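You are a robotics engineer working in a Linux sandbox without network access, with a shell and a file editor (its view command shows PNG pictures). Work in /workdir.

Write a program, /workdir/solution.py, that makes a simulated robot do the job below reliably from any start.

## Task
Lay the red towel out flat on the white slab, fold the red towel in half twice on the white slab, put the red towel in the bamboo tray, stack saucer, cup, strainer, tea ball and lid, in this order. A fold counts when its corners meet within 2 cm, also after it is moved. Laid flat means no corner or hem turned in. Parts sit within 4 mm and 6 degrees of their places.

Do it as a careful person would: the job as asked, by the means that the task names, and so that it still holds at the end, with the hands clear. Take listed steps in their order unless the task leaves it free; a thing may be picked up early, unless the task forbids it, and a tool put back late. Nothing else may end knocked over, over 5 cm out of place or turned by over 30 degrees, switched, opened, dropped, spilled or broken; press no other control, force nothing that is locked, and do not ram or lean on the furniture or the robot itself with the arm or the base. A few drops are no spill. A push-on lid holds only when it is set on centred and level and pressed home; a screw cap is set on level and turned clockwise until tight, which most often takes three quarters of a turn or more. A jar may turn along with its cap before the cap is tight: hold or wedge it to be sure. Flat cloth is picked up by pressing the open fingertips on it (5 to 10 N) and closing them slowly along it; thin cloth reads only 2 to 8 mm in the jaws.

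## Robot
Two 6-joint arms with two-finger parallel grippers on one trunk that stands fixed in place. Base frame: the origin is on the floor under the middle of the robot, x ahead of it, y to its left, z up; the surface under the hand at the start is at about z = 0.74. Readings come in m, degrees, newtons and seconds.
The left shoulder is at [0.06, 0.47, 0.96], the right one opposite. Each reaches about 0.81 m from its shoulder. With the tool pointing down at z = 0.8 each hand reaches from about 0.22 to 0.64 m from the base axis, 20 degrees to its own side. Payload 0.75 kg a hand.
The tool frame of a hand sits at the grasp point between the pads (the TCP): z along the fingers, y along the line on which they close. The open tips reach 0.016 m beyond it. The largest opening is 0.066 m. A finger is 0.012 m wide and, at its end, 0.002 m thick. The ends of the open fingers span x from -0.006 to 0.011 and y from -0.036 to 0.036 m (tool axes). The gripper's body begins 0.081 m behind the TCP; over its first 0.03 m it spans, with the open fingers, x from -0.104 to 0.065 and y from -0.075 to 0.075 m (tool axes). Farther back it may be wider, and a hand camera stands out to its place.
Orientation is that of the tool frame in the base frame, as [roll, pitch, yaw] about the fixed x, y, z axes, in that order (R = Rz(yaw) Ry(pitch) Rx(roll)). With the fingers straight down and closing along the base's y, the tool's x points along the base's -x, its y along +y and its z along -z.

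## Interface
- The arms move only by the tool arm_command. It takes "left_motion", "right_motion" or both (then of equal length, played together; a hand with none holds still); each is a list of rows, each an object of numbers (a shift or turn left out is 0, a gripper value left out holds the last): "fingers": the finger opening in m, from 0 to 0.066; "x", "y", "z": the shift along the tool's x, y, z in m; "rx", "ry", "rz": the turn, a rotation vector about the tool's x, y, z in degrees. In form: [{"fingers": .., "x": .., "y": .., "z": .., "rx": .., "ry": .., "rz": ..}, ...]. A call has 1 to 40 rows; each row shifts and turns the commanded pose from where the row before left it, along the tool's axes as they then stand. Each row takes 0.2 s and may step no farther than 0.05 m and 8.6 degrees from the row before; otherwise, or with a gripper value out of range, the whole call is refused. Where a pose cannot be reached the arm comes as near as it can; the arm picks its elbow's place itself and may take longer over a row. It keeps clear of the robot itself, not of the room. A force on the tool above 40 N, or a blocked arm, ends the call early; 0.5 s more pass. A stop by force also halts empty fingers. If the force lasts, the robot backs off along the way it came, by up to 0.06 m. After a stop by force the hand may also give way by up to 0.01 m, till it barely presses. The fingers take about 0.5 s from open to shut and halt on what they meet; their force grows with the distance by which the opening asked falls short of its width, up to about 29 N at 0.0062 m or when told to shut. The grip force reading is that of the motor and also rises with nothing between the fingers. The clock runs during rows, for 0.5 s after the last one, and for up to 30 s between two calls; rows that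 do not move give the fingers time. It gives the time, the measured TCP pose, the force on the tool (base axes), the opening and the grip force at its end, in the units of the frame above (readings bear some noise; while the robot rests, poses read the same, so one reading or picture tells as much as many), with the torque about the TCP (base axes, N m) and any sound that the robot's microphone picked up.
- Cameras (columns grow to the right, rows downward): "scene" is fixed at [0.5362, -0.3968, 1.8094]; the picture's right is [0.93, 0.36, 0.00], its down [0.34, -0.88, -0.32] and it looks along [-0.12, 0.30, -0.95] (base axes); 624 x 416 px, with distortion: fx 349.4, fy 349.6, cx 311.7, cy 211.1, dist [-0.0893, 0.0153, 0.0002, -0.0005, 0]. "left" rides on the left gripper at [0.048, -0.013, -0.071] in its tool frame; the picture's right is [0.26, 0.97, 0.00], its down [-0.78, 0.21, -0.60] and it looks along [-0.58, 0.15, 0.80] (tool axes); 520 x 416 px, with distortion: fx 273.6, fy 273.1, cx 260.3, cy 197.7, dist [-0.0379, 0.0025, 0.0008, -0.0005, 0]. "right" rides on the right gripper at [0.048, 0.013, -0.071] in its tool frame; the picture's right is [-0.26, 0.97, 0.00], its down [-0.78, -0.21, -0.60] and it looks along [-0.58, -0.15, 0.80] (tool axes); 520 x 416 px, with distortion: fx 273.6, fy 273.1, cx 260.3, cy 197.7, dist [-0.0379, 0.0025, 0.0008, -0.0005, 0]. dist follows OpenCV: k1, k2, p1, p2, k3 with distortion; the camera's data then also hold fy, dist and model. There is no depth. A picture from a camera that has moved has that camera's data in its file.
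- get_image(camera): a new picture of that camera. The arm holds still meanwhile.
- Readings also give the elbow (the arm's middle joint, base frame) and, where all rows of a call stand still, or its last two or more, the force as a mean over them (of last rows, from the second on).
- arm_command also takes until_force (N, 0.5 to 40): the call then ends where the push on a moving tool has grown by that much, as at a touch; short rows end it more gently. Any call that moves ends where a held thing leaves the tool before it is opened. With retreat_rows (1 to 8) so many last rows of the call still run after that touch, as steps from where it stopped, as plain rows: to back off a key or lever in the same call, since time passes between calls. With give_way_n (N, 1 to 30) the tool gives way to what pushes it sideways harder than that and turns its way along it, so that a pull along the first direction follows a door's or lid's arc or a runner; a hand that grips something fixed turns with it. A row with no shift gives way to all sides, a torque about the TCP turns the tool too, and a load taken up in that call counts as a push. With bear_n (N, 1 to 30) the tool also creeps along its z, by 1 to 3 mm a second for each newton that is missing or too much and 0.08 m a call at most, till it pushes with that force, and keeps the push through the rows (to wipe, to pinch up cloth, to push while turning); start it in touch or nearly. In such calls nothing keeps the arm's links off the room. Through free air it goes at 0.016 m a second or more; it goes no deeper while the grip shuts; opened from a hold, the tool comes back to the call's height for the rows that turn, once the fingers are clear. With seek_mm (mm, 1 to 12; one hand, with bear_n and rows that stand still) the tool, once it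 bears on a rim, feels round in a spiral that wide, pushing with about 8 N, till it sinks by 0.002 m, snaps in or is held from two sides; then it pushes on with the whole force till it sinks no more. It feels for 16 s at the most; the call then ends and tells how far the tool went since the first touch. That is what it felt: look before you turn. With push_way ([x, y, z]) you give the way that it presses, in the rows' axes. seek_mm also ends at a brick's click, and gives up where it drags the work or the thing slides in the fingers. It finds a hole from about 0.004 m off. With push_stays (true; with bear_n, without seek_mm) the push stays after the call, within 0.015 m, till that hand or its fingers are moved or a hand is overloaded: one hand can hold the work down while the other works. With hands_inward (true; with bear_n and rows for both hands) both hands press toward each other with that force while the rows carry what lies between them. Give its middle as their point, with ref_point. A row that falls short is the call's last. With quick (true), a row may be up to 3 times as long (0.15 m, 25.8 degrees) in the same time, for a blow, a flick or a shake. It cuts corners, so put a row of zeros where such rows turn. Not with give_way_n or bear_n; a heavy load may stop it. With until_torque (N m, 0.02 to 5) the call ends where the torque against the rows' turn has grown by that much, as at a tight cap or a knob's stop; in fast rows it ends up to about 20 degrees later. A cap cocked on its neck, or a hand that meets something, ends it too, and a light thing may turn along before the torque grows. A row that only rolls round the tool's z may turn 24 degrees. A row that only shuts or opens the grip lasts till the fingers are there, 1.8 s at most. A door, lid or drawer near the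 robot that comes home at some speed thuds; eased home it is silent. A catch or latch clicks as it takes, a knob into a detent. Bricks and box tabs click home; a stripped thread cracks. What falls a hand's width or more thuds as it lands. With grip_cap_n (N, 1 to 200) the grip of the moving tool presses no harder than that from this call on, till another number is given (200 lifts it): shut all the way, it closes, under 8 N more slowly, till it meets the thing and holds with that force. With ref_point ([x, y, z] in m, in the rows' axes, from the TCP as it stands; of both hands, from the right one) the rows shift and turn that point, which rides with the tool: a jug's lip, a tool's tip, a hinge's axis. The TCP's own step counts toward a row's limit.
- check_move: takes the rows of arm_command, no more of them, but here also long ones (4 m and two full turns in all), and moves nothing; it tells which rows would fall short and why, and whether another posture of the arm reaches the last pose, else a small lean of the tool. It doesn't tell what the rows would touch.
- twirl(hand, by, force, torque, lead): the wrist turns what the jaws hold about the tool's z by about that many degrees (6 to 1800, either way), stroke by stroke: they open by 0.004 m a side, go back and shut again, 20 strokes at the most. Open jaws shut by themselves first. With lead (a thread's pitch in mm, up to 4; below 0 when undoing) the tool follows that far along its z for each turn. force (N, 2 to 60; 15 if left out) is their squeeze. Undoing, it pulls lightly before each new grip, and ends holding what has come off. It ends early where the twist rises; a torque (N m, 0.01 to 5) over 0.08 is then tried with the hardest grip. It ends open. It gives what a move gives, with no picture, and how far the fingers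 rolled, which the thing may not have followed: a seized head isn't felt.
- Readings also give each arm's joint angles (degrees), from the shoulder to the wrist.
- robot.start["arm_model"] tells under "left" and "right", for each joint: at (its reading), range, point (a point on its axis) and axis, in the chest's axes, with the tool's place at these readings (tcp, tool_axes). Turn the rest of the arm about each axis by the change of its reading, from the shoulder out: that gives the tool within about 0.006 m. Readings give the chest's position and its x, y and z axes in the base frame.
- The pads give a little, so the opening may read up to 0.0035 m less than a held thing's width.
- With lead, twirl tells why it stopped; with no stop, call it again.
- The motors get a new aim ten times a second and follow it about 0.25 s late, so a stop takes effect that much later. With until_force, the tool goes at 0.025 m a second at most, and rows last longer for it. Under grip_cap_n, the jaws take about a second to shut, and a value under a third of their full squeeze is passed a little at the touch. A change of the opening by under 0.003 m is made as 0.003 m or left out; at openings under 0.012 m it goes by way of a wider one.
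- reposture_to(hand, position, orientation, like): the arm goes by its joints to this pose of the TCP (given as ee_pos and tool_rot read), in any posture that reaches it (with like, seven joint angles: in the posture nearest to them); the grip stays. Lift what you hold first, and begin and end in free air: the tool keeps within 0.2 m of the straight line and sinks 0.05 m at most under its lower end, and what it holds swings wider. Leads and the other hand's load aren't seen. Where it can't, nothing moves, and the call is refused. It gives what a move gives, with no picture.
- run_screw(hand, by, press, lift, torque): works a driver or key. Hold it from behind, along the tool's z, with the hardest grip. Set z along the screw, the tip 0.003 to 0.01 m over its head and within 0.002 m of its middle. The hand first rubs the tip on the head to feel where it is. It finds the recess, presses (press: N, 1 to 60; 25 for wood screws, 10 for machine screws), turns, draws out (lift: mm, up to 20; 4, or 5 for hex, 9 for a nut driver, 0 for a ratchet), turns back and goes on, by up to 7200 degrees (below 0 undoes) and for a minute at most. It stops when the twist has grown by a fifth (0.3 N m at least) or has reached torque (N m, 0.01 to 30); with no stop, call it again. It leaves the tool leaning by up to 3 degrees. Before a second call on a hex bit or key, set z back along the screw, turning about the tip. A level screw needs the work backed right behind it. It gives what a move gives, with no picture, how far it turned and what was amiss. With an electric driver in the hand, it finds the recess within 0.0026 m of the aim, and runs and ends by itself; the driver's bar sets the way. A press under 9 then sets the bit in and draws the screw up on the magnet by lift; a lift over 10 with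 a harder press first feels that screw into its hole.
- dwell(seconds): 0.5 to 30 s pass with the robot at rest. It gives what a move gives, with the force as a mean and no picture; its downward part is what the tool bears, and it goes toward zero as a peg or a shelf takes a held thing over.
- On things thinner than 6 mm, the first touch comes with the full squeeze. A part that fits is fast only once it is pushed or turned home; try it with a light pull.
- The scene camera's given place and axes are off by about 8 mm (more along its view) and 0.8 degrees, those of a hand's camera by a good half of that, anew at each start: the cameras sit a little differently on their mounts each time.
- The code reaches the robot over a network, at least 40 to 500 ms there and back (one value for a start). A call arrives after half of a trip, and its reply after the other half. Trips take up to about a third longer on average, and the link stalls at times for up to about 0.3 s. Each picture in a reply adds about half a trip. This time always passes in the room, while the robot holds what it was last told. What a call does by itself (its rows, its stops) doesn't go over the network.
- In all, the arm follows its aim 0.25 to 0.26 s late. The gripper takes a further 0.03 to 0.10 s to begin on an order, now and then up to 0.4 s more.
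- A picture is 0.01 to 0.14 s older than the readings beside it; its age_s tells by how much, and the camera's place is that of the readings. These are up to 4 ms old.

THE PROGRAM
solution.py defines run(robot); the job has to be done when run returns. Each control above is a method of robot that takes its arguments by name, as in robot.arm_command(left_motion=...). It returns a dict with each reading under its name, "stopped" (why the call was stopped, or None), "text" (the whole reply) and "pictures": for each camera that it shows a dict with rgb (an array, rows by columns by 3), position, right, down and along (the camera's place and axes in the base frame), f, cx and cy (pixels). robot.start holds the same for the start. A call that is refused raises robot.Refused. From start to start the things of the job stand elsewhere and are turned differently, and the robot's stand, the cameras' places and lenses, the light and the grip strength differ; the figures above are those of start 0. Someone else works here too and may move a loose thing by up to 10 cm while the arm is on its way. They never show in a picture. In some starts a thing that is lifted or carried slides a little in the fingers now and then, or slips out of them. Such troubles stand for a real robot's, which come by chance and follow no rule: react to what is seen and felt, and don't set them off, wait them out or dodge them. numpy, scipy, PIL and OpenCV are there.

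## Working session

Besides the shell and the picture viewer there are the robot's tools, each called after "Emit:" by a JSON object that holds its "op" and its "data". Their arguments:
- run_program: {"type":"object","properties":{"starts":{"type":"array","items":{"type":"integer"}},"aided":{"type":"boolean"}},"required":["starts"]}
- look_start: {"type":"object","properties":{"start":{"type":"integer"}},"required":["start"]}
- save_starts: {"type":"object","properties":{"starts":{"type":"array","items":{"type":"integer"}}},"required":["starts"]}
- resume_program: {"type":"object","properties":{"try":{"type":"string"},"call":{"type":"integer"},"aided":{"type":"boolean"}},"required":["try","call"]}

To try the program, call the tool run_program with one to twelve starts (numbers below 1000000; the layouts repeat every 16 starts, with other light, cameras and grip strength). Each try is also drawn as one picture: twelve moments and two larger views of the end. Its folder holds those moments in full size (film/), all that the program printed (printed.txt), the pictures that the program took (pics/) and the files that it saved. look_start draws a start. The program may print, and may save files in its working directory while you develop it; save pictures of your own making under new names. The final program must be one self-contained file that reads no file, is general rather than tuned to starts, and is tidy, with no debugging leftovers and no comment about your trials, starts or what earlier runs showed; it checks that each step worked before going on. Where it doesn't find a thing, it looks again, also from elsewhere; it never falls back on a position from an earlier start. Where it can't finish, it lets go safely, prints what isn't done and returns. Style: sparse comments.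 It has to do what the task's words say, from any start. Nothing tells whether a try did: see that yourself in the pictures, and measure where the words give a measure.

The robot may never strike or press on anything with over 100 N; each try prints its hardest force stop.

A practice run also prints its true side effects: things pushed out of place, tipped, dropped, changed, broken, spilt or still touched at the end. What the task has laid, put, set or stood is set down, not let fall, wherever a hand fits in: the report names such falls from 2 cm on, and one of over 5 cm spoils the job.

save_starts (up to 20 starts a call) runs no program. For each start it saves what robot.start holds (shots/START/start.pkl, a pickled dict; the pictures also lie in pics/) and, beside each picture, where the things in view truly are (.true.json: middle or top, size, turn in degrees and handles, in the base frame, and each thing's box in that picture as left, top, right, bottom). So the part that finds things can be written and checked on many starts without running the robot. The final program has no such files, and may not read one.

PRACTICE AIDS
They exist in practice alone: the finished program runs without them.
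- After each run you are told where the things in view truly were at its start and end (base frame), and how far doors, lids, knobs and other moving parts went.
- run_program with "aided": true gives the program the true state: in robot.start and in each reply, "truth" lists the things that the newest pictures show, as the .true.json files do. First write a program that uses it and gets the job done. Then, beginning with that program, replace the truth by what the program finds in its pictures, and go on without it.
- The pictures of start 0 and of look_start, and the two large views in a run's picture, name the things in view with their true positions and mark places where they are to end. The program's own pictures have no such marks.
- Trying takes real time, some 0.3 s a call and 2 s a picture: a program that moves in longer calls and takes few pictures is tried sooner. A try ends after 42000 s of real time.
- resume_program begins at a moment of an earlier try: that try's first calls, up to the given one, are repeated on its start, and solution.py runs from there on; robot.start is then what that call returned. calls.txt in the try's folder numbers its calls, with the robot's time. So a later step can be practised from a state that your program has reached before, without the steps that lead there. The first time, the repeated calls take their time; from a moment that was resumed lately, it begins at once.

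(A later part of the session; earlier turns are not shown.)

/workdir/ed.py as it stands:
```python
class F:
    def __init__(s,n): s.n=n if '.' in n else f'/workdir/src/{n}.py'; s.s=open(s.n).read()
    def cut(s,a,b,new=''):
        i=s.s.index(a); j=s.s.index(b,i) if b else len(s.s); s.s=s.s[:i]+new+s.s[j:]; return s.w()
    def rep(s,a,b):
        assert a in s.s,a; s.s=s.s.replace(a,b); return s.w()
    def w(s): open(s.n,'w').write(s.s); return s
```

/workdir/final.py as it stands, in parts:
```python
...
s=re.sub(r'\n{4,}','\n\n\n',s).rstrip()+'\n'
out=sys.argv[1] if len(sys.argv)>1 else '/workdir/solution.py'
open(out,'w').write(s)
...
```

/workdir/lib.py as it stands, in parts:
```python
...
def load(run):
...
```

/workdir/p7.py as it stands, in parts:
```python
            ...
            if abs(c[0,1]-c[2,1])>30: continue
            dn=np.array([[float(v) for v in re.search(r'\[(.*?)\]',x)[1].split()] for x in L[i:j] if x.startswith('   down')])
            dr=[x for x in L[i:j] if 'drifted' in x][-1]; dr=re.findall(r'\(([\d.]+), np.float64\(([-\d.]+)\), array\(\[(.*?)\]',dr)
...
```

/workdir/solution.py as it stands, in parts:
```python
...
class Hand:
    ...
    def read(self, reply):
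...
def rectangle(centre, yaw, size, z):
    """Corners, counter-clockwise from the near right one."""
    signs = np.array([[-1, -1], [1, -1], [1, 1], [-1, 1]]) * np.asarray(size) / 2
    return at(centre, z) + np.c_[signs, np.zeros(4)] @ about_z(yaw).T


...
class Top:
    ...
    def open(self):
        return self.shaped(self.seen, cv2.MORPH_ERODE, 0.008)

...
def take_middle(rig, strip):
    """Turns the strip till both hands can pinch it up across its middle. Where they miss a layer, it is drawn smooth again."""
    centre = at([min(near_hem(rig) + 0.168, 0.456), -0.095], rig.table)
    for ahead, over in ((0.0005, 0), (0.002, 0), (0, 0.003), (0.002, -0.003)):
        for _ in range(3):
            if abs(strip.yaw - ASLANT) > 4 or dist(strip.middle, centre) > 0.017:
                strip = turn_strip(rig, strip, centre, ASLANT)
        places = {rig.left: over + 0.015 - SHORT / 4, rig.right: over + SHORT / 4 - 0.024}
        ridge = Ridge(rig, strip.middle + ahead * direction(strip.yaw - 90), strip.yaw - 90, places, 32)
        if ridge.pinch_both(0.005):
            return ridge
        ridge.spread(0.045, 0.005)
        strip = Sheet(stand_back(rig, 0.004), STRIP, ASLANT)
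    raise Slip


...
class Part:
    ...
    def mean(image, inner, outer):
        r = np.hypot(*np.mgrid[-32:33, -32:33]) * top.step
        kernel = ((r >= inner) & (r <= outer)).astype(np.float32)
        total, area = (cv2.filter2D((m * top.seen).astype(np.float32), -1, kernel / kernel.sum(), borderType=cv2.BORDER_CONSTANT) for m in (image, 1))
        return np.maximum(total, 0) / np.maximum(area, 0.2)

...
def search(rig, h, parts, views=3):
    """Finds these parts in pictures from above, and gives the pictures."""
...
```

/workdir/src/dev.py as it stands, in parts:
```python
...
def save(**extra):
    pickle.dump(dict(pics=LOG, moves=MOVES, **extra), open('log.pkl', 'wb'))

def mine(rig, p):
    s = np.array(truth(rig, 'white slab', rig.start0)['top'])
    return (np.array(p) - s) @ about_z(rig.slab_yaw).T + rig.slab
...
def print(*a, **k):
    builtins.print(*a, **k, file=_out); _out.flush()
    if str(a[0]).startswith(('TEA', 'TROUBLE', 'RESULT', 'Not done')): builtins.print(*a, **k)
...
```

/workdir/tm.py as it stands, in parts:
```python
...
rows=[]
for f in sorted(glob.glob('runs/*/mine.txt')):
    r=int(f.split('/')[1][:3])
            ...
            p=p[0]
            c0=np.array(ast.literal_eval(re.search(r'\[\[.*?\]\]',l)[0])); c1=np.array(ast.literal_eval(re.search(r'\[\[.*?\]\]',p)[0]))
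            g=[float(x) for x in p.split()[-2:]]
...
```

```bash
cd /workdir && for s in 140 141 142 143 144 145 146 147 149 150 151 159; do echo "== $s"; awk '/^spun t=/{f=1} f&&/drifted/{d=1} f&&d&&/^pinched t=/{printf "%s(%s %s|%s %s) ", $2, $(NF-1), $NF, $4-$5, $8; f=0; d=0} /^raised/{printf "OK "; r=1} r&&/^FOLD/{printf "-> %s\n", $10; r=0}' runs/203_start$s/mine.txt; echo; done; grep -n "def squeeze" -A16 src/towel.py; grep -n "gap" src/base.py | head -20
```

```text
== 140
t=856(0.0037 0.0034|-2 3) t=903(0.004 0.0032|-1 3) t=949(0.005 0.0045|-1 3) OK -> 21

== 141
t=425(0.0026 0.0031|-3 7) t=472(0.0029 0.0033|-3 6) t=516(0.0035 0.0031|-4 7) t=562(0.0035 0.0073|-3 6) t=897(0.0013 0.004|2 3) t=944(0.0018 0.0035|1 3) t=990(0.0022 0.0033|2 2) t=1035(0.0018 0.0033|1 3) 
== 142
t=421(0.0036 0.0034|-3 5) t=469(0.0034 0.0041|-3 5) OK -> 24
t=935(0.0031 0.0034|-2 4) t=978(0.0034 0.0034|-2 5) t=1026(0.0041 0.0031|-3 5) t=1072(0.0036 0.0036|-2 5) OK -> 14

== 143
t=380(0.0035 0.0035|-6 8) OK -> 22
t=768(0.0018 0.003|-3 4) t=810(0.002 0.0022|-2 2) t=855(0.0027 0.0032|-1 2) t=900(0.0035 0.0047|-2 3) OK -> 28
t=1517(0.003 0.0032|2 2) t=1563(0.0035 0.0032|2 2) t=1608(0.0037 0.0035|3 2) OK -> 23

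== 144
t=590(0.0029 0.0036|4 2) OK -> 20
t=1085(0.0024 0.0031|7 13) t=1134(0.0029 0.0031|3 12) t=1185(0.0034 0.0036|5 12) OK -> 21
t=1926(0.0036 0.0038|5 8) OK -> 20

== 145
t=450(0.0029 0.0023|4 5) t=492(0.0035 0.0023|6 4) t=534(0.0032 0.0023|3 5) t=578(0.0017 0.0032|6 4) t=819(0.0035 0.0032|-1 4) t=859(0.0035 0.0029|-1 4) t=903(0.0035 0.002|-1 4) t=947(0.0041 0.0023|-1 4) t=1360(0.0017 0.0032|0 8) t=1401(0.002 0.0023|0 8) t=1443(0.0023 0.0043|-1 8) t=1484(0.0035 0.0035|0 8) OK -> 32
t=1955(0.0029 0.0041|2 8) OK -> 23

== 146
t=502(0.0026 0.0036|1 6) OK -> 13

== 147
t=363(0.0042 0.0048|-2 2) OK -> 15

== 149
t=644(0.0024 0.0034|-5 5) t=695(0.0037 0.005|-3 4) OK -> 21

== 150
t=650(0.003 0.003|-3 4) t=692(0.0037 0.0033|-3 4) t=750(0.0041 0.0033|-2 4) t=795(0.0044 0.0033|-2 3) t=1068(0.0037 0.0033|2 6) t=1113(0.0044 0.003|1 6) t=1157(0.0041 0.0033|2 6) t=1201(0.0033 0.0033|1 4) t=1495(0.0015 0.0033|-8 7) t=1535(0.0019 0.003|-7 6) t=1579(0.0022 0.0033|-5 6) t=1622(0.0022 0.0033|-6 6) 
== 151
t=623(0.0031 0.0048|-3 3) OK -> 24

== 159
t=388(0.0025 0.0037|2 3) t=432(0.0025 0.0031|0 4) t=478(0.0022 0.0028|17 21) t=524(0.0022 0.0022|17 23) t=820(0.0028 0.0034|-4 4) t=865(0.0028 0.0034|-4 4) t=911(0.004 0.0034|-4 4) t=962(0.0031 0.0034|-2 4) t=1244(0.0031 0.0031|1 5) t=1293(0.0034 0.004|0 7) OK -> 17

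91:def squeeze(rig, hands):
92-    """Jaws that meet soft cloth early stop with little force; shut anew, they press it flat."""
93-    for _ in range(2):
94-        weak = [h for h in hands if holds(h) and h.grip < 12]
95-        if weak:
96-            rig.go({h: (None, None, h.gap + 0.003) for h in weak}, free=False)
97-            rig.go({h: (None, None, 0) for h in weak}, rest=1, free=False)
98-
99-
100-def pinch(rig, poses, force=1.0):
101-    """Gathers the cloth with the fingertips on the table, and eases off to shut them."""
102-    rig.go({h: [(p + 0.05 * UP, R, OPEN), (p + 0.012 * UP, R)] for h, (p, R) in poses.items()})
103-    rig.settle(poses, 0.002)
104-    rig.go({h: (p - 0.002 * UP, R) for h, (p, R) in poses.items()}, step=0.005, free=False)
105-    down = {h: h.aim for h in poses}
106-    e1 = {h: h.tip - poses[h][0] for h in poses} #D
107-    for _ in range(3):
127:        self.gap, self.grip = reply[n + '_finger_gap'], reply[n + '_grip_force']
187:    def balls(self, tip, R, gap=OPEN):
189:        fingers = [(x, s * (gap / 2 + y), z, r) for s in (-1, 1) for x, y, z, r in FINGER_BALLS]
223:        return space(*(h.balls(*h.forward(q + h.offset), opening or h.gap) for h, (q, opening) in states.items()))
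281:            before = [h.gap for h in hands]
283:            if all(abs(h.gap - gap) < 0.0004 or abs(h.gap - opening) < 0.001 for h, gap in zip(hands, before)):
301:            if hand.gap > 0.02:
```

```bash
cd /workdir; cat > tm2.py <<'E'
import glob,re,collections,ast,numpy as np,cv2
rows=[]
SHORT=float(re.search(r'LONG, SHORT = [\d.]+, ([\d.]+)',open('solution.py').read())[1])
seen=set()
for f in sorted(glob.glob('runs/*/mine.txt')):
    r=int(f.split('/')[1][:3])
    if r<150: continue
    L=open(f).read().split('\n')
    for i,l in enumerate(L):
        if l.startswith('spun t=') and any('drifted' in x for x in L[i:i+6]):
            p=[x for x in L[i:i+9] if x.startswith('pinched t=')]
            if not p: continue
            p=p[0]
            if p in seen: continue
            seen.add(p)
            c0=np.array(ast.literal_eval(re.search(r'\[\[.*?\]\]',l)[0])); c1=np.array(ast.literal_eval(re.search(r'\[\[.*?\]\]',p)[0]))
            H=[np.array(ast.literal_eval(x)) for x in re.findall(r'\[[^\[\]]*\]',p.split('hands')[1])]
            g=[float(x)*1000 for x in p.split()[-2:]]
            dn=[np.array([float(v) for v in re.search(r'\[(.*?)\]',x)[1].split()]) for x in L[i:i+5] if ' down ' in x]
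            dr=[x for x in L[i:i+6] if 'drifted' in x][0]
            D=[np.array([float(v) for v in x.split(',')]) for x in re.findall(r'array\(\[(.*?)\]\)',dr)]
            Fz=[float(x) for x in re.findall(r'float64\((.*?)\)',dr)]
            if len(dn)<2 or len(Fz)<2: continue
            for k in (0,1):
                rows.append((r,k,g[k],dn[k][0]-c0[:,0].mean(),H[k][0]-c1[:,0].mean(),c1[:,1].mean()-H[k][1],dn[k][1]-c0[:,1].mean(),dn[k][2],Fz[k],H[k][2],D[k][2],np.abs(c0[:,0]).mean()*2-np.abs(c1[:,0]).mean()*2,int(f.split('start')[1].split('/')[0])))
A=np.array(rows); np.save('/tmp/A.npy',A)
print(SHORT,collections.Counter(A[:,0].astype(int)))
names=['u0','u1','v1','v0','z0','Fz','z1','zd','gath']
im=np.full((2*2*260,5*300,3),255,np.uint8)
for k in (0,1):
    B=A[A[:,1]==k]
    for j,n in enumerate(names):
        x=B[:,3+j]+np.random.uniform(-.3,.3,len(B)); lo,hi=np.percentile(x,[1,99]); ox,oy=(j%5)*300,(k*2+j//5)*260
        cv2.rectangle(im,(ox,oy),(ox+299,oy+259),(0,0,0),1); cv2.putText(im,'%s %s %.0f..%.0f'%('LR'[k],n,lo,hi),(ox+3,oy+14),0,.45,(0,0,0),1)
        Y=lambda g:int(oy+250-np.clip(g-1,0,5)*45)
        cv2.line(im,(ox,Y((2.5,3.45)[k])),(ox+299,Y((2.5,3.45)[k])),(0,200,0),1)
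        for xx,g,r in zip(x,B[:,2],B[:,0]): cv2.circle(im,(int(ox+10+np.clip((xx-lo)/(hi-lo),0,1)*280),Y(g)),2,(0,0,255) if r==203 else (200,100,0),-1)
cv2.imwrite('v/m.png',im)
E
python3 tm2.py
```

```text
0.27 Counter({np.int64(203): 140, np.int64(181): 116, np.int64(188): 72, np.int64(174): 50, np.int64(173): 36, np.int64(172): 26, np.int64(177): 14, np.int64(168): 6, np.int64(180): 6, np.int64(169): 2, np.int64(170): 2, np.int64(171): 2, np.int64(175): 2, np.int64(176): 2, np.int64(179): 2})
```

View /workdir/v/m.png

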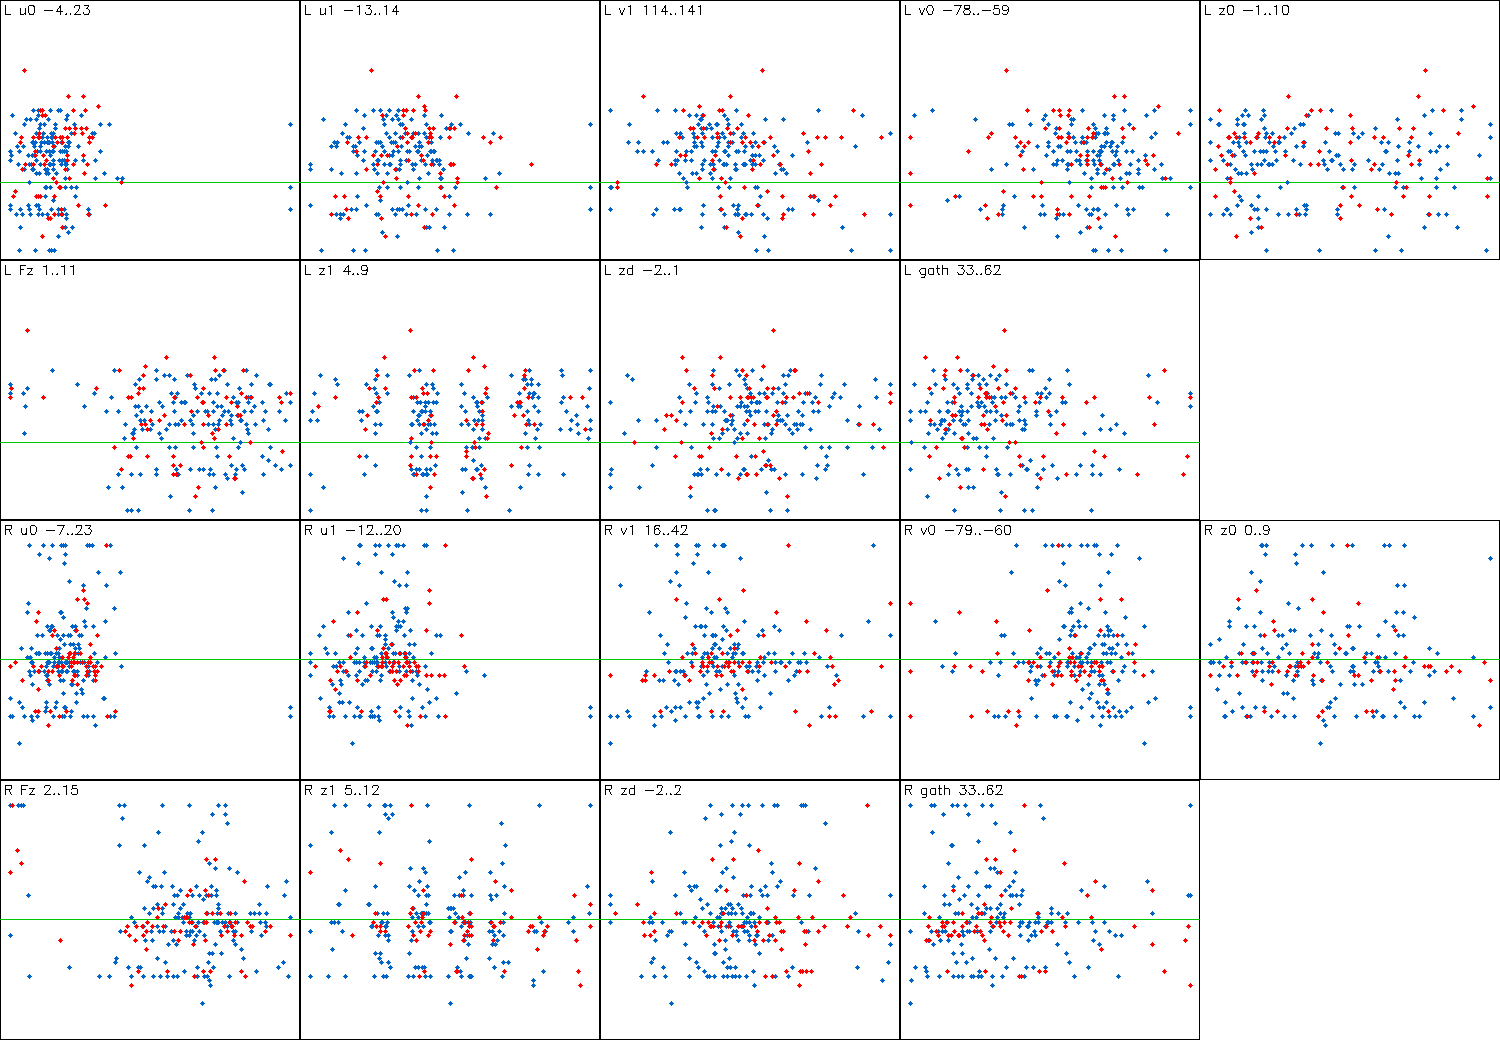

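```bash
cd /workdir; cat > tm3.py <<'E'
import glob,re
seen=set(); R=[]
for f in sorted(glob.glob('runs/*/mine.txt')):
    r=int(f.split('/')[1][:3])
    if r<163: continue
    L=open(f).read().split('\n')
    for i,l in enumerate(L):
        if l.startswith('pinched t=') and any('drifted' in x for x in L[max(0,i-4):i]):
            g=[float(x)*1000 for x in l.split()[-2:]]; out=[]
            for x in L[i+1:i+45]:
                if x.startswith(('spun','flat','FLAT')) or 'take_middle' in x or 'drifted' in x: break
                m=re.match(r'(\w+) t=\d+ pairs (\d+) (\d+) cross (\d+) (\d+) all (\d+)',x)
                if m and m[1] in('raised','hang'): out.append('%s x%s,%s g%s'%(m[1][0],m[4],m[5],'/'.join('%.1f'%(float(v)*1000) for v in x.split()[-2:])))
                if m and m[1] in('FOLD',): out.append('F'+m[6])
            k=(l,tuple(out))
            if out and k not in seen: seen.add(k); R.append((g[1],g[0],f.split('/')[1],' '.join(out)))
for r in sorted(R): print('R%.1f L%.1f %s %s'%r)
E
python3 tm3.py
```

```text
R1.6 L1.9 173_start90 h x224,237 g2.4/2.4
R2.1 L2.5 174_start103 r x4,5 g2.5/2.1 h x100,68 g2.3/2.1 F101
R2.2 L0.0 174_start93 h x228,232 g2.3/2.2
R2.2 L1.9 174_start98 r x10,5 g1.9/2.2 h x110,201 g1.9/2.2 F325
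R2.2 L3.0 173_start85 h x241,249 g1.9/2.2
R2.2 L3.2 174_start96 r x3,4 g3.2/2.2 h x112,107 g2.9/2.2 F129
R2.2 L3.4 174_start99 r x3,3 g3.4/2.2 h x109,114 g3.1/2.2 F118
R2.4 L0.0 174_start99 h x59,241 g2.2/2.3
R2.4 L0.0 177_start106 h x236,237 g2.4/2.1
R2.4 L1.9 174_start96 r x8,6 g1.9/2.4 h x151,72 g1.9/2.3 F158
R2.4 L2.4 174_start97 r x13,7 g2.4/2.4 h x135,86 g2.4/2.4 F153
R2.4 L3.7 174_start101 r x5,9 g3.7/2.4 h x87,108 g3.6/2.4 F126
R2.5 L0.0 174_start103 h x246,245 g2.3/1.7
R2.5 L3.7 173_start86 r x6,4 g3.7/2.5 h x29,27 g3.7/2.2 F28
R2.6 L2.6 172_start70 h x252,209 g2.3/2.3
R2.7 L3.4 177_start110 r x9,6 g3.4/2.7 h x149,97 g3.0/2.7 F156
R2.9 L3.2 174_start103 r x4,13 g3.2/2.9 h x97,96 g2.9/2.3 F106
R3.0 L2.0 173_start81 h x212,229 g2.2/2.1
R3.1 L2.7 174_start93 r x3,9 g2.7/3.1 h x33,23 g2.5/2.9 F48 F37
R3.1 L2.7 177_start112 r x6,5 g2.7/3.1 h x49,79 g2.5/2.3 F98
R3.2 L1.8 174_start97 r x8,14 g1.8/3.2 h x169,175 g1.8/2.4 F228
R3.2 L2.4 172_start67 h x252,211 g2.4/2.4
R3.2 L2.8 172_start74 r x2,12 g2.8/3.2 h x82,114 g2.4/2.1 F116
R3.2 L2.8 174_start100 r x13,14 g2.8/3.2 h x103,112 g2.6/2.2 F134
R3.2 L2.9 173_start91 r x2,6 g2.9/3.2 h x36,18 g2.5/2.3 F49
R3.3 L3.5 174_start94 r x6,5 g3.5/3.3 h x37,18 g3.5/2.4 F35
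R3.4 L2.8 173_start86 h x227,206 g2.2/2.2
R3.4 L3.1 173_start81 r x9,4 g3.1/3.4 h x65,7 g3.0/3.1 F52
R3.4 L3.1 175_start93 r x5,12 g3.1/3.4 h x11,45 g3.1/3.1 F30
R3.4 L3.6 176_start100 r x4,12 g3.6/3.4 h x13,33 g3.6/3.2 F21
R3.5 L3.0 173_start83 r x7,5 g3.0/3.5 h x16,17 g2.5/3.0 F19 F10
R3.5 L3.0 181_start127 r x7,10 g3.0/3.5 h x92,133 g2.7/2.2 F151
R3.5 L3.5 172_start68 r x9,15 g3.5/3.5 h x15,40 g3.2/3.0 F20 F19
R3.5 L3.5 203_start143 r x3,7 g3.7/3.5 h x20,33 g3.2/2.5 F22
R3.5 L3.5 203_start145 r x5,8 g3.5/3.5 h x26,15 g3.2/2.3 F32
R3.5 L3.7 203_start143 r x9,2 g3.7/3.5 h x13,32 g3.5/3.0 F23 F19 F11
R3.5 L3.9 181_start108 r x6,9 g3.9/3.5 h x10,14 g3.7/3.0 F22 F18
R3.6 L2.6 203_start146 r x3,6 g2.6/3.6 h x7,26 g2.6/3.1 F13 F13 F11
R3.6 L2.9 172_start69 r x4,6 g2.9/3.6 h x13,20 g2.5/2.9 F15 F11
R3.6 L2.9 188_start135 r x13,14 g2.9/3.6 h x33,37 g2.9/3.2 F29
R3.6 L2.9 188_start135 r x6,7 g2.9/3.6 h x35,18 g2.7/2.3 F96
R3.6 L2.9 203_start144 r x4,2 g2.9/3.6 h x19,8 g2.6/3.1 F20
R3.6 L3.1 173_start80 r x5,7 g3.1/3.6 h x16,13 g3.1/3.2 F13 F8
R3.6 L3.3 174_start102 r x6,4 g3.3/3.6 h x10,12 g3.0/3.0 F21 F11
R3.6 L3.4 181_start123 r x5,13 g3.4/3.6 h x7,25 g3.2/3.2 F26 F22
R3.6 L3.4 203_start144 r x7,12 g3.4/3.6 h x12,35 g3.1/3.1 F21 F24 F22
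R3.6 L3.6 188_start129 r x9,3 g3.6/3.6 h x20,23 g3.2/3.2 F23 F19 F11
R3.6 L3.6 203_start142 r x7,5 g3.6/3.6 h x4,19 g3.4/3.1 F14 F15 F13
R3.6 L3.8 174_start96 r x4,7 g3.8/3.6 h x21,17 g3.8/3.2 F19 F12
R3.6 L3.9 181_start116 r x4,9 g3.9/3.6 h x14,19 g3.6/3.2 F18 F16
R3.6 L4.0 188_start138 r x9,20 g4.0/3.6 h x17,32 g3.7/3.2
R3.7 L2.9 174_start94 r x6,6 g2.9/3.7 h x26,10 g2.4/3.5 F20
R3.7 L3.3 174_start94 r x9,8 g3.3/3.7 h x31,21 g3.3/3.3 F21 F22
R3.8 L2.7 188_start133 r x4,6 g2.7/3.8 h x28,27 g2.7/2.3 F81
R3.8 L2.8 172_start74 r x10,5 g2.8/3.8 h x28,16 g2.4/3.2 F30 F22
R3.8 L2.9 174_start92 r x2,4 g2.9/3.8 h x19,33 g2.7/2.9 F20 F15
R3.8 L3.2 188_start136 r x3,5 g3.2/3.8 h x25,8 g2.9/3.5 F17 F15 F10
R3.8 L3.5 169_start65 r x3,4 g3.5/3.8 h x24,13 g3.2/3.5 F20
R3.8 L3.6 203_start144 r x6,11 g3.6/3.8 h x27,16 g3.1/3.6 F20 F19 F16
R3.9 L3.1 181_start126 r x4,3 g3.1/3.9 h x25,5 g3.1/3.4 F16 F10
R4.0 L2.9 174_start103 r x2,5 g2.9/4.0 h x4,12 g2.7/3.4 F21 F12
R4.0 L2.9 174_start92 r x8,5 g2.9/4.0 h x29,6 g2.7/3.2 F29 F22
R4.0 L2.9 181_start121 r x4,3 g2.9/4.0 h x34,7 g2.9/2.9 F33
R4.0 L3.2 172_start79 r x3,10 g3.2/4.0 h x7,34 g2.9/3.4 F24 F16
R4.0 L3.2 173_start88 r x5,2 g3.2/4.0 h x18,7 g2.9/3.6 F15
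R4.0 L3.4 203_start159 r x5,5 g3.4/4.0 h x7,23 g3.1/3.4 F17 F13 F8
R4.0 L3.6 177_start114 r x9,10 g3.6/4.0 h x13,29 g3.6/3.6 F24 F32
R4.0 L4.0 172_start78 r x7,4 g4.0/4.0 h x23,8 g3.6/3.6 F20 F16
R4.1 L2.7 177_start112 r x13,5 g2.7/4.1 h x39,18 g2.7/3.4 F27
R4.1 L2.9 172_start77 r x8,3 g2.9/4.1 h x26,35 g2.9/3.4 F36 F20
R4.1 L2.9 203_start145 r x11,9 g2.9/4.1 h x32,23 g2.6/3.5 F23 F22 F22
R4.1 L3.0 173_start85 r x3,2 g3.0/4.1 h x23,5 g3.0/3.3 F16 F6
R4.1 L3.4 203_start142 r x3,5 g3.4/4.1 h x23,10 g2.9/3.1 F24
R4.2 L2.8 172_start67 r x17,3 g2.8/4.2 h x24,23 g2.8/3.8 F36
R4.2 L3.2 188_start132 r x3,10 g3.2/4.2 h x2,32 g2.9/3.4 F21 F21 F13
R4.2 L3.8 171_start65 r x4,4 g3.8/4.2 h x24,14 g3.5/3.5 F13 F5
R4.2 L3.8 180_start110 r x7,7 g3.8/4.2 h x23,9 g3.4/3.4 F22
R4.2 L4.0 174_start100 r x8,7 g4.0/4.2 h x31,6 g3.6/3.6 F14 F14
R4.2 L4.0 188_start128 r x5,6 g4.0/4.2 h x17,13 g3.8/3.5 F16 F14 F9
R4.3 L3.6 172_start76 r x6,6 g3.6/4.3 h x21,20 g3.2/3.6 F14 F13
R4.3 L4.0 188_start134 r x8,5 g4.0/4.3 h x19,13 g4.0/4.0 F17 F15 F9
R4.5 L3.5 188_start137 r x7,4 g3.5/4.5 h x22,6 g3.2/3.5 F20 F16 F13
R4.5 L3.8 172_start75 r x2,2 g3.8/4.3 h x20,17 g3.4/4.0 F17 F8
R4.5 L5.0 203_start140 r x6,2 g5.0/4.5 h x26,24 g4.1/3.9 F21 F21 F14
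R4.6 L3.5 170_start65 r x3,4 g3.5/4.6 h x24,14 g3.2/3.8 F16 F12
R4.7 L3.4 173_start82 r x4,4 g3.4/4.7 h x11,10 g3.2/4.1 F16 F14
R4.7 L3.5 203_start143 r x4,4 g3.5/4.7 h x15,21 g3.2/4.0 F28 F29 F19
R4.8 L3.1 203_start151 r x9,3 g3.1/4.5 h x25,13 g3.1/3.6 F24 F22 F12
R4.8 L4.2 203_start147 r x2,3 g3.9/4.5 h x27,17 g3.6/3.9 F15 F13 F6
R5.0 L3.7 203_start149 r x4,5 g3.7/5.0 h x17,8 g3.4/4.0 F21 F20 F8
R5.1 L3.0 181_start125 r x11,10 g3.0/5.1 h x30,24 g3.0/4.5 F41 F17
R5.2 L3.4 173_start87 r x4,2 g3.4/5.2 h x8,32 g3.4/4.3 F17 F7
R5.4 L3.6 181_start123 r x7,2 g3.6/5.4 h x20,6 g3.2/4.4 F22 F11
R5.4 L3.8 181_start119 r x4,6 g3.8/5.4 h x15,6 g3.5/4.4 F15 F7
R5.6 L3.2 181_start120 r x2,4 g3.2/5.6 h x20,6 g3.2/3.8 F22
R5.7 L3.4 178_start110 r x6,11 g3.4/5.7 h x31,25 g3.0/4.9 F62
R5.7 L3.6 174_start101 r x13,17 g3.6/5.6 h x20,24 g3.3/4.5 F46
R5.8 L3.2 181_start121 r x2,5 g3.2/5.8 h x9,25 g2.9/4.0 F25 F14
R5.8 L4.1 174_start99 r x5,2 g4.1/5.8 h x24,7 g3.7/4.0 F20 F12
R6.3 L1.9 173_start84 h x223,211 g2.2/2.2
R6.9 L3.3 177_start106 r x7,15 g3.3/6.7 h x3,74 g3.0/4.5 F71
```

```bash
cd /workdir && grep -n "def failed" -A8 src/dev.py; for s in 140 141 142 143 144 145 146 147 149 150 151 159; do echo "== $s"; grep -E "^(CHECK|FOLD|pressed|patted|RESULT|FAIL|FLAT)" runs/203_start$s/mine.txt | sed -E 's/\[\[-?[0-9]+, -?[0-9]+, -?[0-9]+\],.*//; s/, /,/g' | cut -c1-110 | awk '/^CHECK/{c=$0; next} /^FOLD/{ if ($4<100) print "   ",$2,"all",$10,c; next} /^(pressed|patted|RESULT)/{printf "      %s %s\n",$1,$10; next} {print}' ; done
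```

```text
171:def failed(rig):
172-    print('FAILED', repr(sys.exc_info()[1]), [l.split(' in ')[-1] + l.split(',')[1][5:] for l in traceback.format_exc().split('\n') if 'File' in l][1:], rig.last['clock'])
173-V = dict(es=[0.002, -0.002, 0, 0.002, 0.002])
== 140
FAILED t=304 Slip() ['flatten']
FLAT 0.99 0.748 789.0
    t=980 all 21 CHECK [[6,8,7,4,4,4,3],[6,5,8,9,9,11,10]]
    t=1007 all 21 CHECK [[5,6,5,4,4,4,4],[6,6,7,8,8,9,8]]
      pressed 22
      patted 21
    t=1050 all 14 CHECK [[7,6,5,5,4,4,3],[6,6,7,7,7,8,8]]
      RESULT 14
== 141
FLAT 1.0 0.748 344.4
FAILED t=572 Slip() ['second_fold','take_middle']
FLAT 1.0 0.749 829.1
FAILED t=1045 Slip() ['second_fold','take_middle']
FAILED t=1322 Slip() ['flatten']
== 142
FLAT 1.0 0.75 353.6
    t=503 all 24 CHECK [[9,11,11,10,8,4,-1],[5,11,8,10,8,8,7]]
FAILED t=503 Slip() ['second_fold','folded']
FLAT 1.0 0.748 867.9
    t=1106 all 14 CHECK [[9,8,6,8,6,5,6],[7,6,8,9,8,8,9]]
    t=1134 all 15 CHECK [[4,4,3,4,4,5,7],[5,5,8,9,7,10,9]]
      pressed 12
      patted 13
    t=1184 all 13 CHECK [[5,4,4,3,4,4,3],[2,2,3,3,3,3,4]]
      RESULT 8
== 143
FLAT 1.0 0.754 310.7
    t=414 all 22 CHECK [[3,2,0,3,2,0,0],[6,7,9,11,10,13,11]]
FAILED t=414 Slip() ['second_fold','folded']
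FLAT 0.98 0.754 700.0
    t=934 all 28 CHECK [[7,7,6,5,5,4,7],[0,2,4,6,4,5,3]]
    t=962 all 29 CHECK [[13,12,8,6,5,6,7],[7,4,4,5,5,6,2]]
      pressed 28
      patted 28
    t=1008 all 19 CHECK [[13,12,11,9,8,7,7],[3,3,3,4,5,6,6]]
FAILED t=1008 Slip() ['stow','folded']
FLAT 0.99 0.749 1450.4
    t=1641 all 23 CHECK [[4,4,1,3,3,0,2],[5,6,7,8,8,9,6]]
    t=1668 all 19 CHECK [[-1,0,-1,1,2,3,5],[5,2,7,8,7,7,5]]
      pressed 21
      patted 20
    t=1713 all 11 CHECK [[4,5,4,4,4,3,3],[4,4,6,8,8,8,7]]
      RESULT 11
== 144
FAILED t=233 Slip() ['flatten']
FLAT 0.99 0.748 513.0
    t=627 all 20 CHECK [[12,12,10,10,8,5,4],[0,4,6,4,3,4,5]]
FAILED t=627 Slip() ['second_fold','folded']
FLAT 0.99 0.749 1007.9
    t=1223 all 21 CHECK [[5,4,5,6,4,4,3],[5,5,5,7,8,10,7]]
    t=1254 all 24 CHECK [[8,6,5,7,7,7,7],[4,4,4,3,7,10,12]]
      pressed 21
      patted 23
    t=1307 all 22 CHECK [[7,6,6,6,7,6,6],[4,6,7,6,8,12,13]]
FAILED t=1307 Slip() ['stow','folded']
FAILED t=1526 Slip() ['flatten']
FLAT 0.99 0.751 1853.3
    t=1963 all 20 CHECK [[7,8,7,7,6,5,5],[0,3,4,8,10,11,11]]
    t=1997 all 19 CHECK [[13,12,8,6,5,5,6],[3,3,5,6,7,8,8]]
      pressed 18
      patted 18
    t=2051 all 16 CHECK [[9,11,10,9,8,6,7],[2,2,2,4,6,7,8]]
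      RESULT 11
== 145
FLAT 1.0 0.752 387.1
FAILED t=587 Slip() ['second_fold','take_middle']
FLAT 0.99 0.746 757.7
FAILED t=956 Slip() ['second_fold','take_middle']
FLAT 0.98 0.75 1297.1
    t=1515 all 32 CHECK [[20,20,18,17,13,9,7],[1,6,7,8,6,7,6]]
FAILED t=1515 Slip() ['second_fold','folded']
FLAT 1.0 0.752 1892.1
    t=1986 all 23 CHECK [[-1,1,0,2,2,0,-2],[-6,2,6,7,9,9,6]]
    t=2015 all 22 CHECK [[-2,2,0,0,2,1,-1],[0,0,5,8,9,10,8]]
      pressed 19
      patted 21
    t=2058 all 22 CHECK [[10,10,8,5,4,5,5],[4,0,4,5,6,8,7]]
      RESULT 21
== 146
FLAT 0.99 0.747 410.6
    t=542 all 13 CHECK [[0,1,-1,0,0,0,0],[6,8,9,7,8,7,5]]
    t=577 all 13 CHECK [[1,1,-2,0,0,3,4],[6,7,6,7,6,6,6]]
      pressed 12
      patted 13
    t=634 all 11 CHECK [[6,6,4,5,5,5,6],[2,3,3,4,4,4,3]]
      RESULT 10
== 147
FLAT 0.99 0.756 299.0
    t=394 all 15 CHECK [[3,4,2,5,5,7,8],[7,8,9,10,9,11,11]]
    t=421 all 13 CHECK [[7,7,5,7,8,7,10],[7,8,9,7,8,9,8]]
      pressed 12
      patted 11
    t=464 all 6 CHECK [[7,7,8,7,6,5,6],[5,4,5,5,5,6,7]]
      RESULT 6
== 149
FLAT 1.0 0.75 573.4
    t=730 all 21 CHECK [[6,6,5,6,5,4,3],[6,8,7,8,6,7,5]]
    t=762 all 20 CHECK [[5,6,3,4,5,6,9],[8,6,7,8,6,7,5]]
      pressed 20
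      patted 19
    t=812 all 8 CHECK [[6,7,6,7,7,6,5],[9,6,6,5,4,5,7]]
      RESULT 8
== 150
FLAT 0.99 0.75 581.8
FAILED t=804 Slip() ['second_fold','take_middle']
FLAT 0.99 0.749 999.3
FAILED t=1210 Slip() ['second_fold','take_middle']
FLAT 1.0 0.749 1431.7
FAILED t=1637 Slip() ['second_fold','take_middle']
FLAT 0.99 0.75 2072.7
== 151
FLAT 1.0 0.75 552.6
    t=658 all 24 CHECK [[9,8,8,7,6,3,3],[5,4,8,9,9,8,8]]
    t=688 all 22 CHECK [[12,12,11,9,9,7,6],[3,3,8,9,8,9,8]]
      pressed 22
      patted 21
    t=737 all 12 CHECK [[7,8,8,8,6,4,4],[5,2,4,5,6,8,10]]
      RESULT 12
== 159
FLAT 1.0 0.747 313.4
FAILED t=535 Slip() ['second_fold','take_middle']
FLAT 0.99 0.746 756.3
FAILED t=972 Slip() ['second_fold','take_middle']
FLAT 1.0 0.75 1174.7
    t=1328 all 17 CHECK [[3,3,1,0,-1,-3,-3],[4,6,6,4,3,3,-2]]
    t=1357 all 13 CHECK [[5,6,2,3,3,1,3],[4,2,4,4,3,4,0]]
      pressed 13
      patted 13
    t=1409 all 8 CHECK [[5,5,4,4,4,3,3],[5,2,2,4,4,6,5]]
      RESULT 8
```

```bash
cd /workdir && cat > tm4.py <<'E'
import numpy as np
A=np.load('/tmp/A.npy'); L,R=A[0::2],A[1::2]
okL=(L[:,2]>2.5)&(L[:,2]<6); okR=(R[:,2]>3.45)&(R[:,2]<6)
names=['u0','u1','v1','v0','z0','Fz','z1','zd','gath']
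for r in (172,173,174,177,181,188,203):
    m=L[:,0]==r; print(r,m.sum(),'L %.2f R %.2f both %.2f'%(okL[m].mean(),okR[m].mean(),(okL&okR)[m].mean()),'L',np.median(L[m,3:12],0).round(1),'R',np.median(R[m,3:12],0).round(1))
for n,X,ok in(('L',L,okL),('R',R,okR)):
    for j,nm in enumerate(names):
        x=X[:,3+j]; o=np.argsort(x); print(n,nm,' '.join('%6.1f:%.2f'%(np.median(x[i]),ok[i].mean()) for i in np.array_split(o,5)))
E
python3 tm4.py; ls runs/172_start75 runs/188_start134; for r in 172_start75 173_start80 188_start134; do f=$(ls runs/$r/*.py 2>/dev/null | head -1); [ -n "$f" ] && { echo $r; grep -n "def pinch_both" -A16 $f | grep -v "#D"; grep -n "places = {rig.left" -B6 -A3 $f | grep -v "#D"; }; done
```

```text
172 13 L 0.92 R 0.69 both 0.69 L [-1.000e-01 -5.500e+00  1.248e+02 -6.470e+01  4.100e+00  7.700e+00
  8.000e+00 -7.000e-01  4.000e+01] R [ -2.9  -2.5  25.5 -65.9   3.8   9.6   9.    0.2  40. ]
173 18 L 0.72 R 0.39 both 0.39 L [ -0.8  -4.5 125.  -65.3   2.6   7.8   7.   -0.7  40.5] R [ -2.6  -3.9  25.9 -66.6   3.4  10.    8.    0.   40.5]
174 25 L 0.68 R 0.40 both 0.40 L [ 1.000e-01 -5.200e+00  1.248e+02 -6.490e+01  3.400e+00  7.500e+00
  7.000e+00 -4.000e-01  4.350e+01] R [ -1.9  -3.8  25.8 -65.5   4.   10.3   8.    0.   43.5]
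177 7 L 0.86 R 0.29 both 0.29 L [ -0.3  -3.  131.  -64.4   5.9   5.5   5.   -0.6  51.5] R [ -1.3  -3.   36.5 -66.2   2.7  11.2   8.    0.5  51.5]
181 58 L 0.74 R 0.34 both 0.26 L [  0.9  -4.1 124.9 -67.2   1.4   8.1   6.   -1.   40.2] R [ -1.   -4.   26.8 -69.    3.4   9.5   8.    0.1  40.2]
188 36 L 0.61 R 0.42 both 0.28 L [  0.3  -4.8 125.2 -66.8   1.8   8.1   6.   -0.8  39.5] R [ -1.1  -3.9  25.8 -67.8   3.2  10.9   9.    0.3  39.5]
203 70 L 0.71 R 0.29 both 0.23 L [  1.1  -3.5 126.6 -67.4   3.4   7.5   7.   -0.7  41.5] R [ -0.3  -2.5  27.5 -68.4   3.4  10.1   9.    0.6  41.5]
L u0   -2.2:0.71   -0.7:0.79    0.4:0.69    1.6:0.69    3.7:0.74
L u1   -9.4:0.62   -6.1:0.73   -4.4:0.79   -2.0:0.81    0.5:0.66
L v1  120.1:0.75  122.9:0.92  125.1:0.75  127.5:0.62  133.2:0.57
L v0  -71.4:0.58  -68.0:0.79  -66.2:0.71  -64.8:0.79  -62.9:0.74
L z0    0.0:0.77    1.1:0.73    2.6:0.73    5.2:0.71    7.6:0.68
L Fz    5.2:0.73    6.5:0.77    7.8:0.62    8.8:0.77    9.8:0.72
L z1    5.0:0.83    6.0:0.62    7.0:0.56    7.0:0.71    8.0:0.89
L zd   -1.5:0.60   -1.1:0.75   -0.7:0.71   -0.4:0.83    0.2:0.72
L gath   36.0:0.79   38.5:0.77   41.0:0.81   44.5:0.62   52.0:0.62
R u0   -4.5:0.31   -2.5:0.44   -1.0:0.33    0.4:0.48    2.2:0.28
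R u1   -8.2:0.31   -5.2:0.21   -3.0:0.58   -1.1:0.50    1.5:0.23
R v1   21.5:0.27   24.6:0.42   26.8:0.46   28.8:0.38   34.2:0.32
R v0  -72.5:0.27  -69.0:0.35  -67.5:0.46  -66.0:0.33  -64.7:0.43
R z0    1.4:0.35    2.3:0.35    3.5:0.42    5.0:0.38    6.5:0.34
R Fz    7.3:0.23    8.9:0.50   10.2:0.33   11.1:0.48   12.7:0.30
R z1    7.0:0.29    8.0:0.40    8.0:0.56    9.0:0.33   11.0:0.26
R zd   -0.6:0.44    0.0:0.38    0.2:0.38    0.5:0.33    1.2:0.32
R gath   36.0:0.27   38.5:0.31   41.0:0.54   44.5:0.38   52.0:0.34
runs/172_start75:
calls.txt
film
film.png
log.pkl
mine.txt
pics
printed.txt
solution.py

runs/188_start134:
calls.txt
film
film.png
log.pkl
mine.txt
pics
printed.txt
solution.py
172_start75
173_start80
188_start134
1096:    def pinch_both(self, floor):
1097-        """Pinches up two layers. The jaws close slowly while the cloth slides sideways, so the table can't hold the lower one back."""
1098-        self.land(0.045, floor)
1100-        goals, start, aside = {h: [] for h in self.places}, self.middle, direction(self.yaw - 90)
1101-        for row, way in enumerate(np.r_[0, np.linspace(0, 0.052, 13)]):
1102-            self.middle = start + way * aside
1103-            for h, pose in self.poses(0, floor).items():
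1104-                goals[h].append((*pose, 0.045 if row < 3 else 0.014))
1105-        self.rig.go(goals, press=8, slant=0.2 * aside, grip_cap_n=7)
1107-        self.move([(0, floor, 0, 0.014)] * 2, press=PRESS)
1108-        self.shut(floor)
1110-        return all(least < h.gap < 0.006 for h, least in zip(self.places, (0.0025, 0.00345)))
1111-
1112-    def spread(self, gap, floor, press=PRESS):
```

```bash
cd /workdir && python3 - <<'E'
from ed import *
F('fold').rep("((0.0005, 0), (0.002, 0), (0, 0.003), (0.002, -0.003))","0.001 * np.array([(0.5, 1.5), (2, 0), (0, 3), (2, -3), (-1, 1), (1, 5), (0, -1)])")
E
python3 final.py && cp solution.py old/final_v4.py && wc -l solution.py && python3 -m pyflakes solution.py 2>&1 | head; grep -n "print\|open(\|truth\|#D" solution.py; grep -n "PATIENCE" solution.py; grep -n "def take_middle" -A16 solution.py; python3 -c "
import solution"
```

```text
2236 lines; longest 168 ; prints: ["print(f'Not done: {what} ({reason}).')"]
2235 solution.py
python3.13: No module named pyflakes
585:    def open(self):
1325:def lies_open(points, angles):
1337:    if lies_open(points, angles):
1360:            if lies_open(points, angles):
2233:            print(f'Not done: {what} ({reason}).')
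2184:PATIENCE = 2700     # seconds after which the towel is not begun anew
2191:        if rig.last['clock'] > PATIENCE:
1516:def take_middle(rig, strip):
1517-    """Turns the strip till both hands can pinch it up across its middle. Where they miss a layer, it is drawn smooth again."""
1518-    centre = at([min(near_hem(rig) + 0.168, 0.456), -0.095], rig.table)
1519-    for ahead, over in 0.001 * np.array([(0.5, 1.5), (2, 0), (0, 3), (2, -3), (-1, 1), (1, 5), (0, -1)]):
1520-        for _ in range(3):
1521-            if abs(strip.yaw - ASLANT) > 4 or dist(strip.middle, centre) > 0.017:
1522-                strip = turn_strip(rig, strip, centre, ASLANT)
1523-        places = {rig.left: over + 0.015 - SHORT / 4, rig.right: over + SHORT / 4 - 0.024}
1524-        ridge = Ridge(rig, strip.middle + ahead * direction(strip.yaw - 90), strip.yaw - 90, places, 32)
1525-        if ridge.pinch_both(0.005):
1526-            return ridge
1527-        ridge.spread(0.045, 0.005)
1528-        strip = Sheet(stand_back(rig, 0.004), STRIP, ASLANT)
1529-    raise Slip
1530-
1531-
1532-def second_fold(rig, strip):
```

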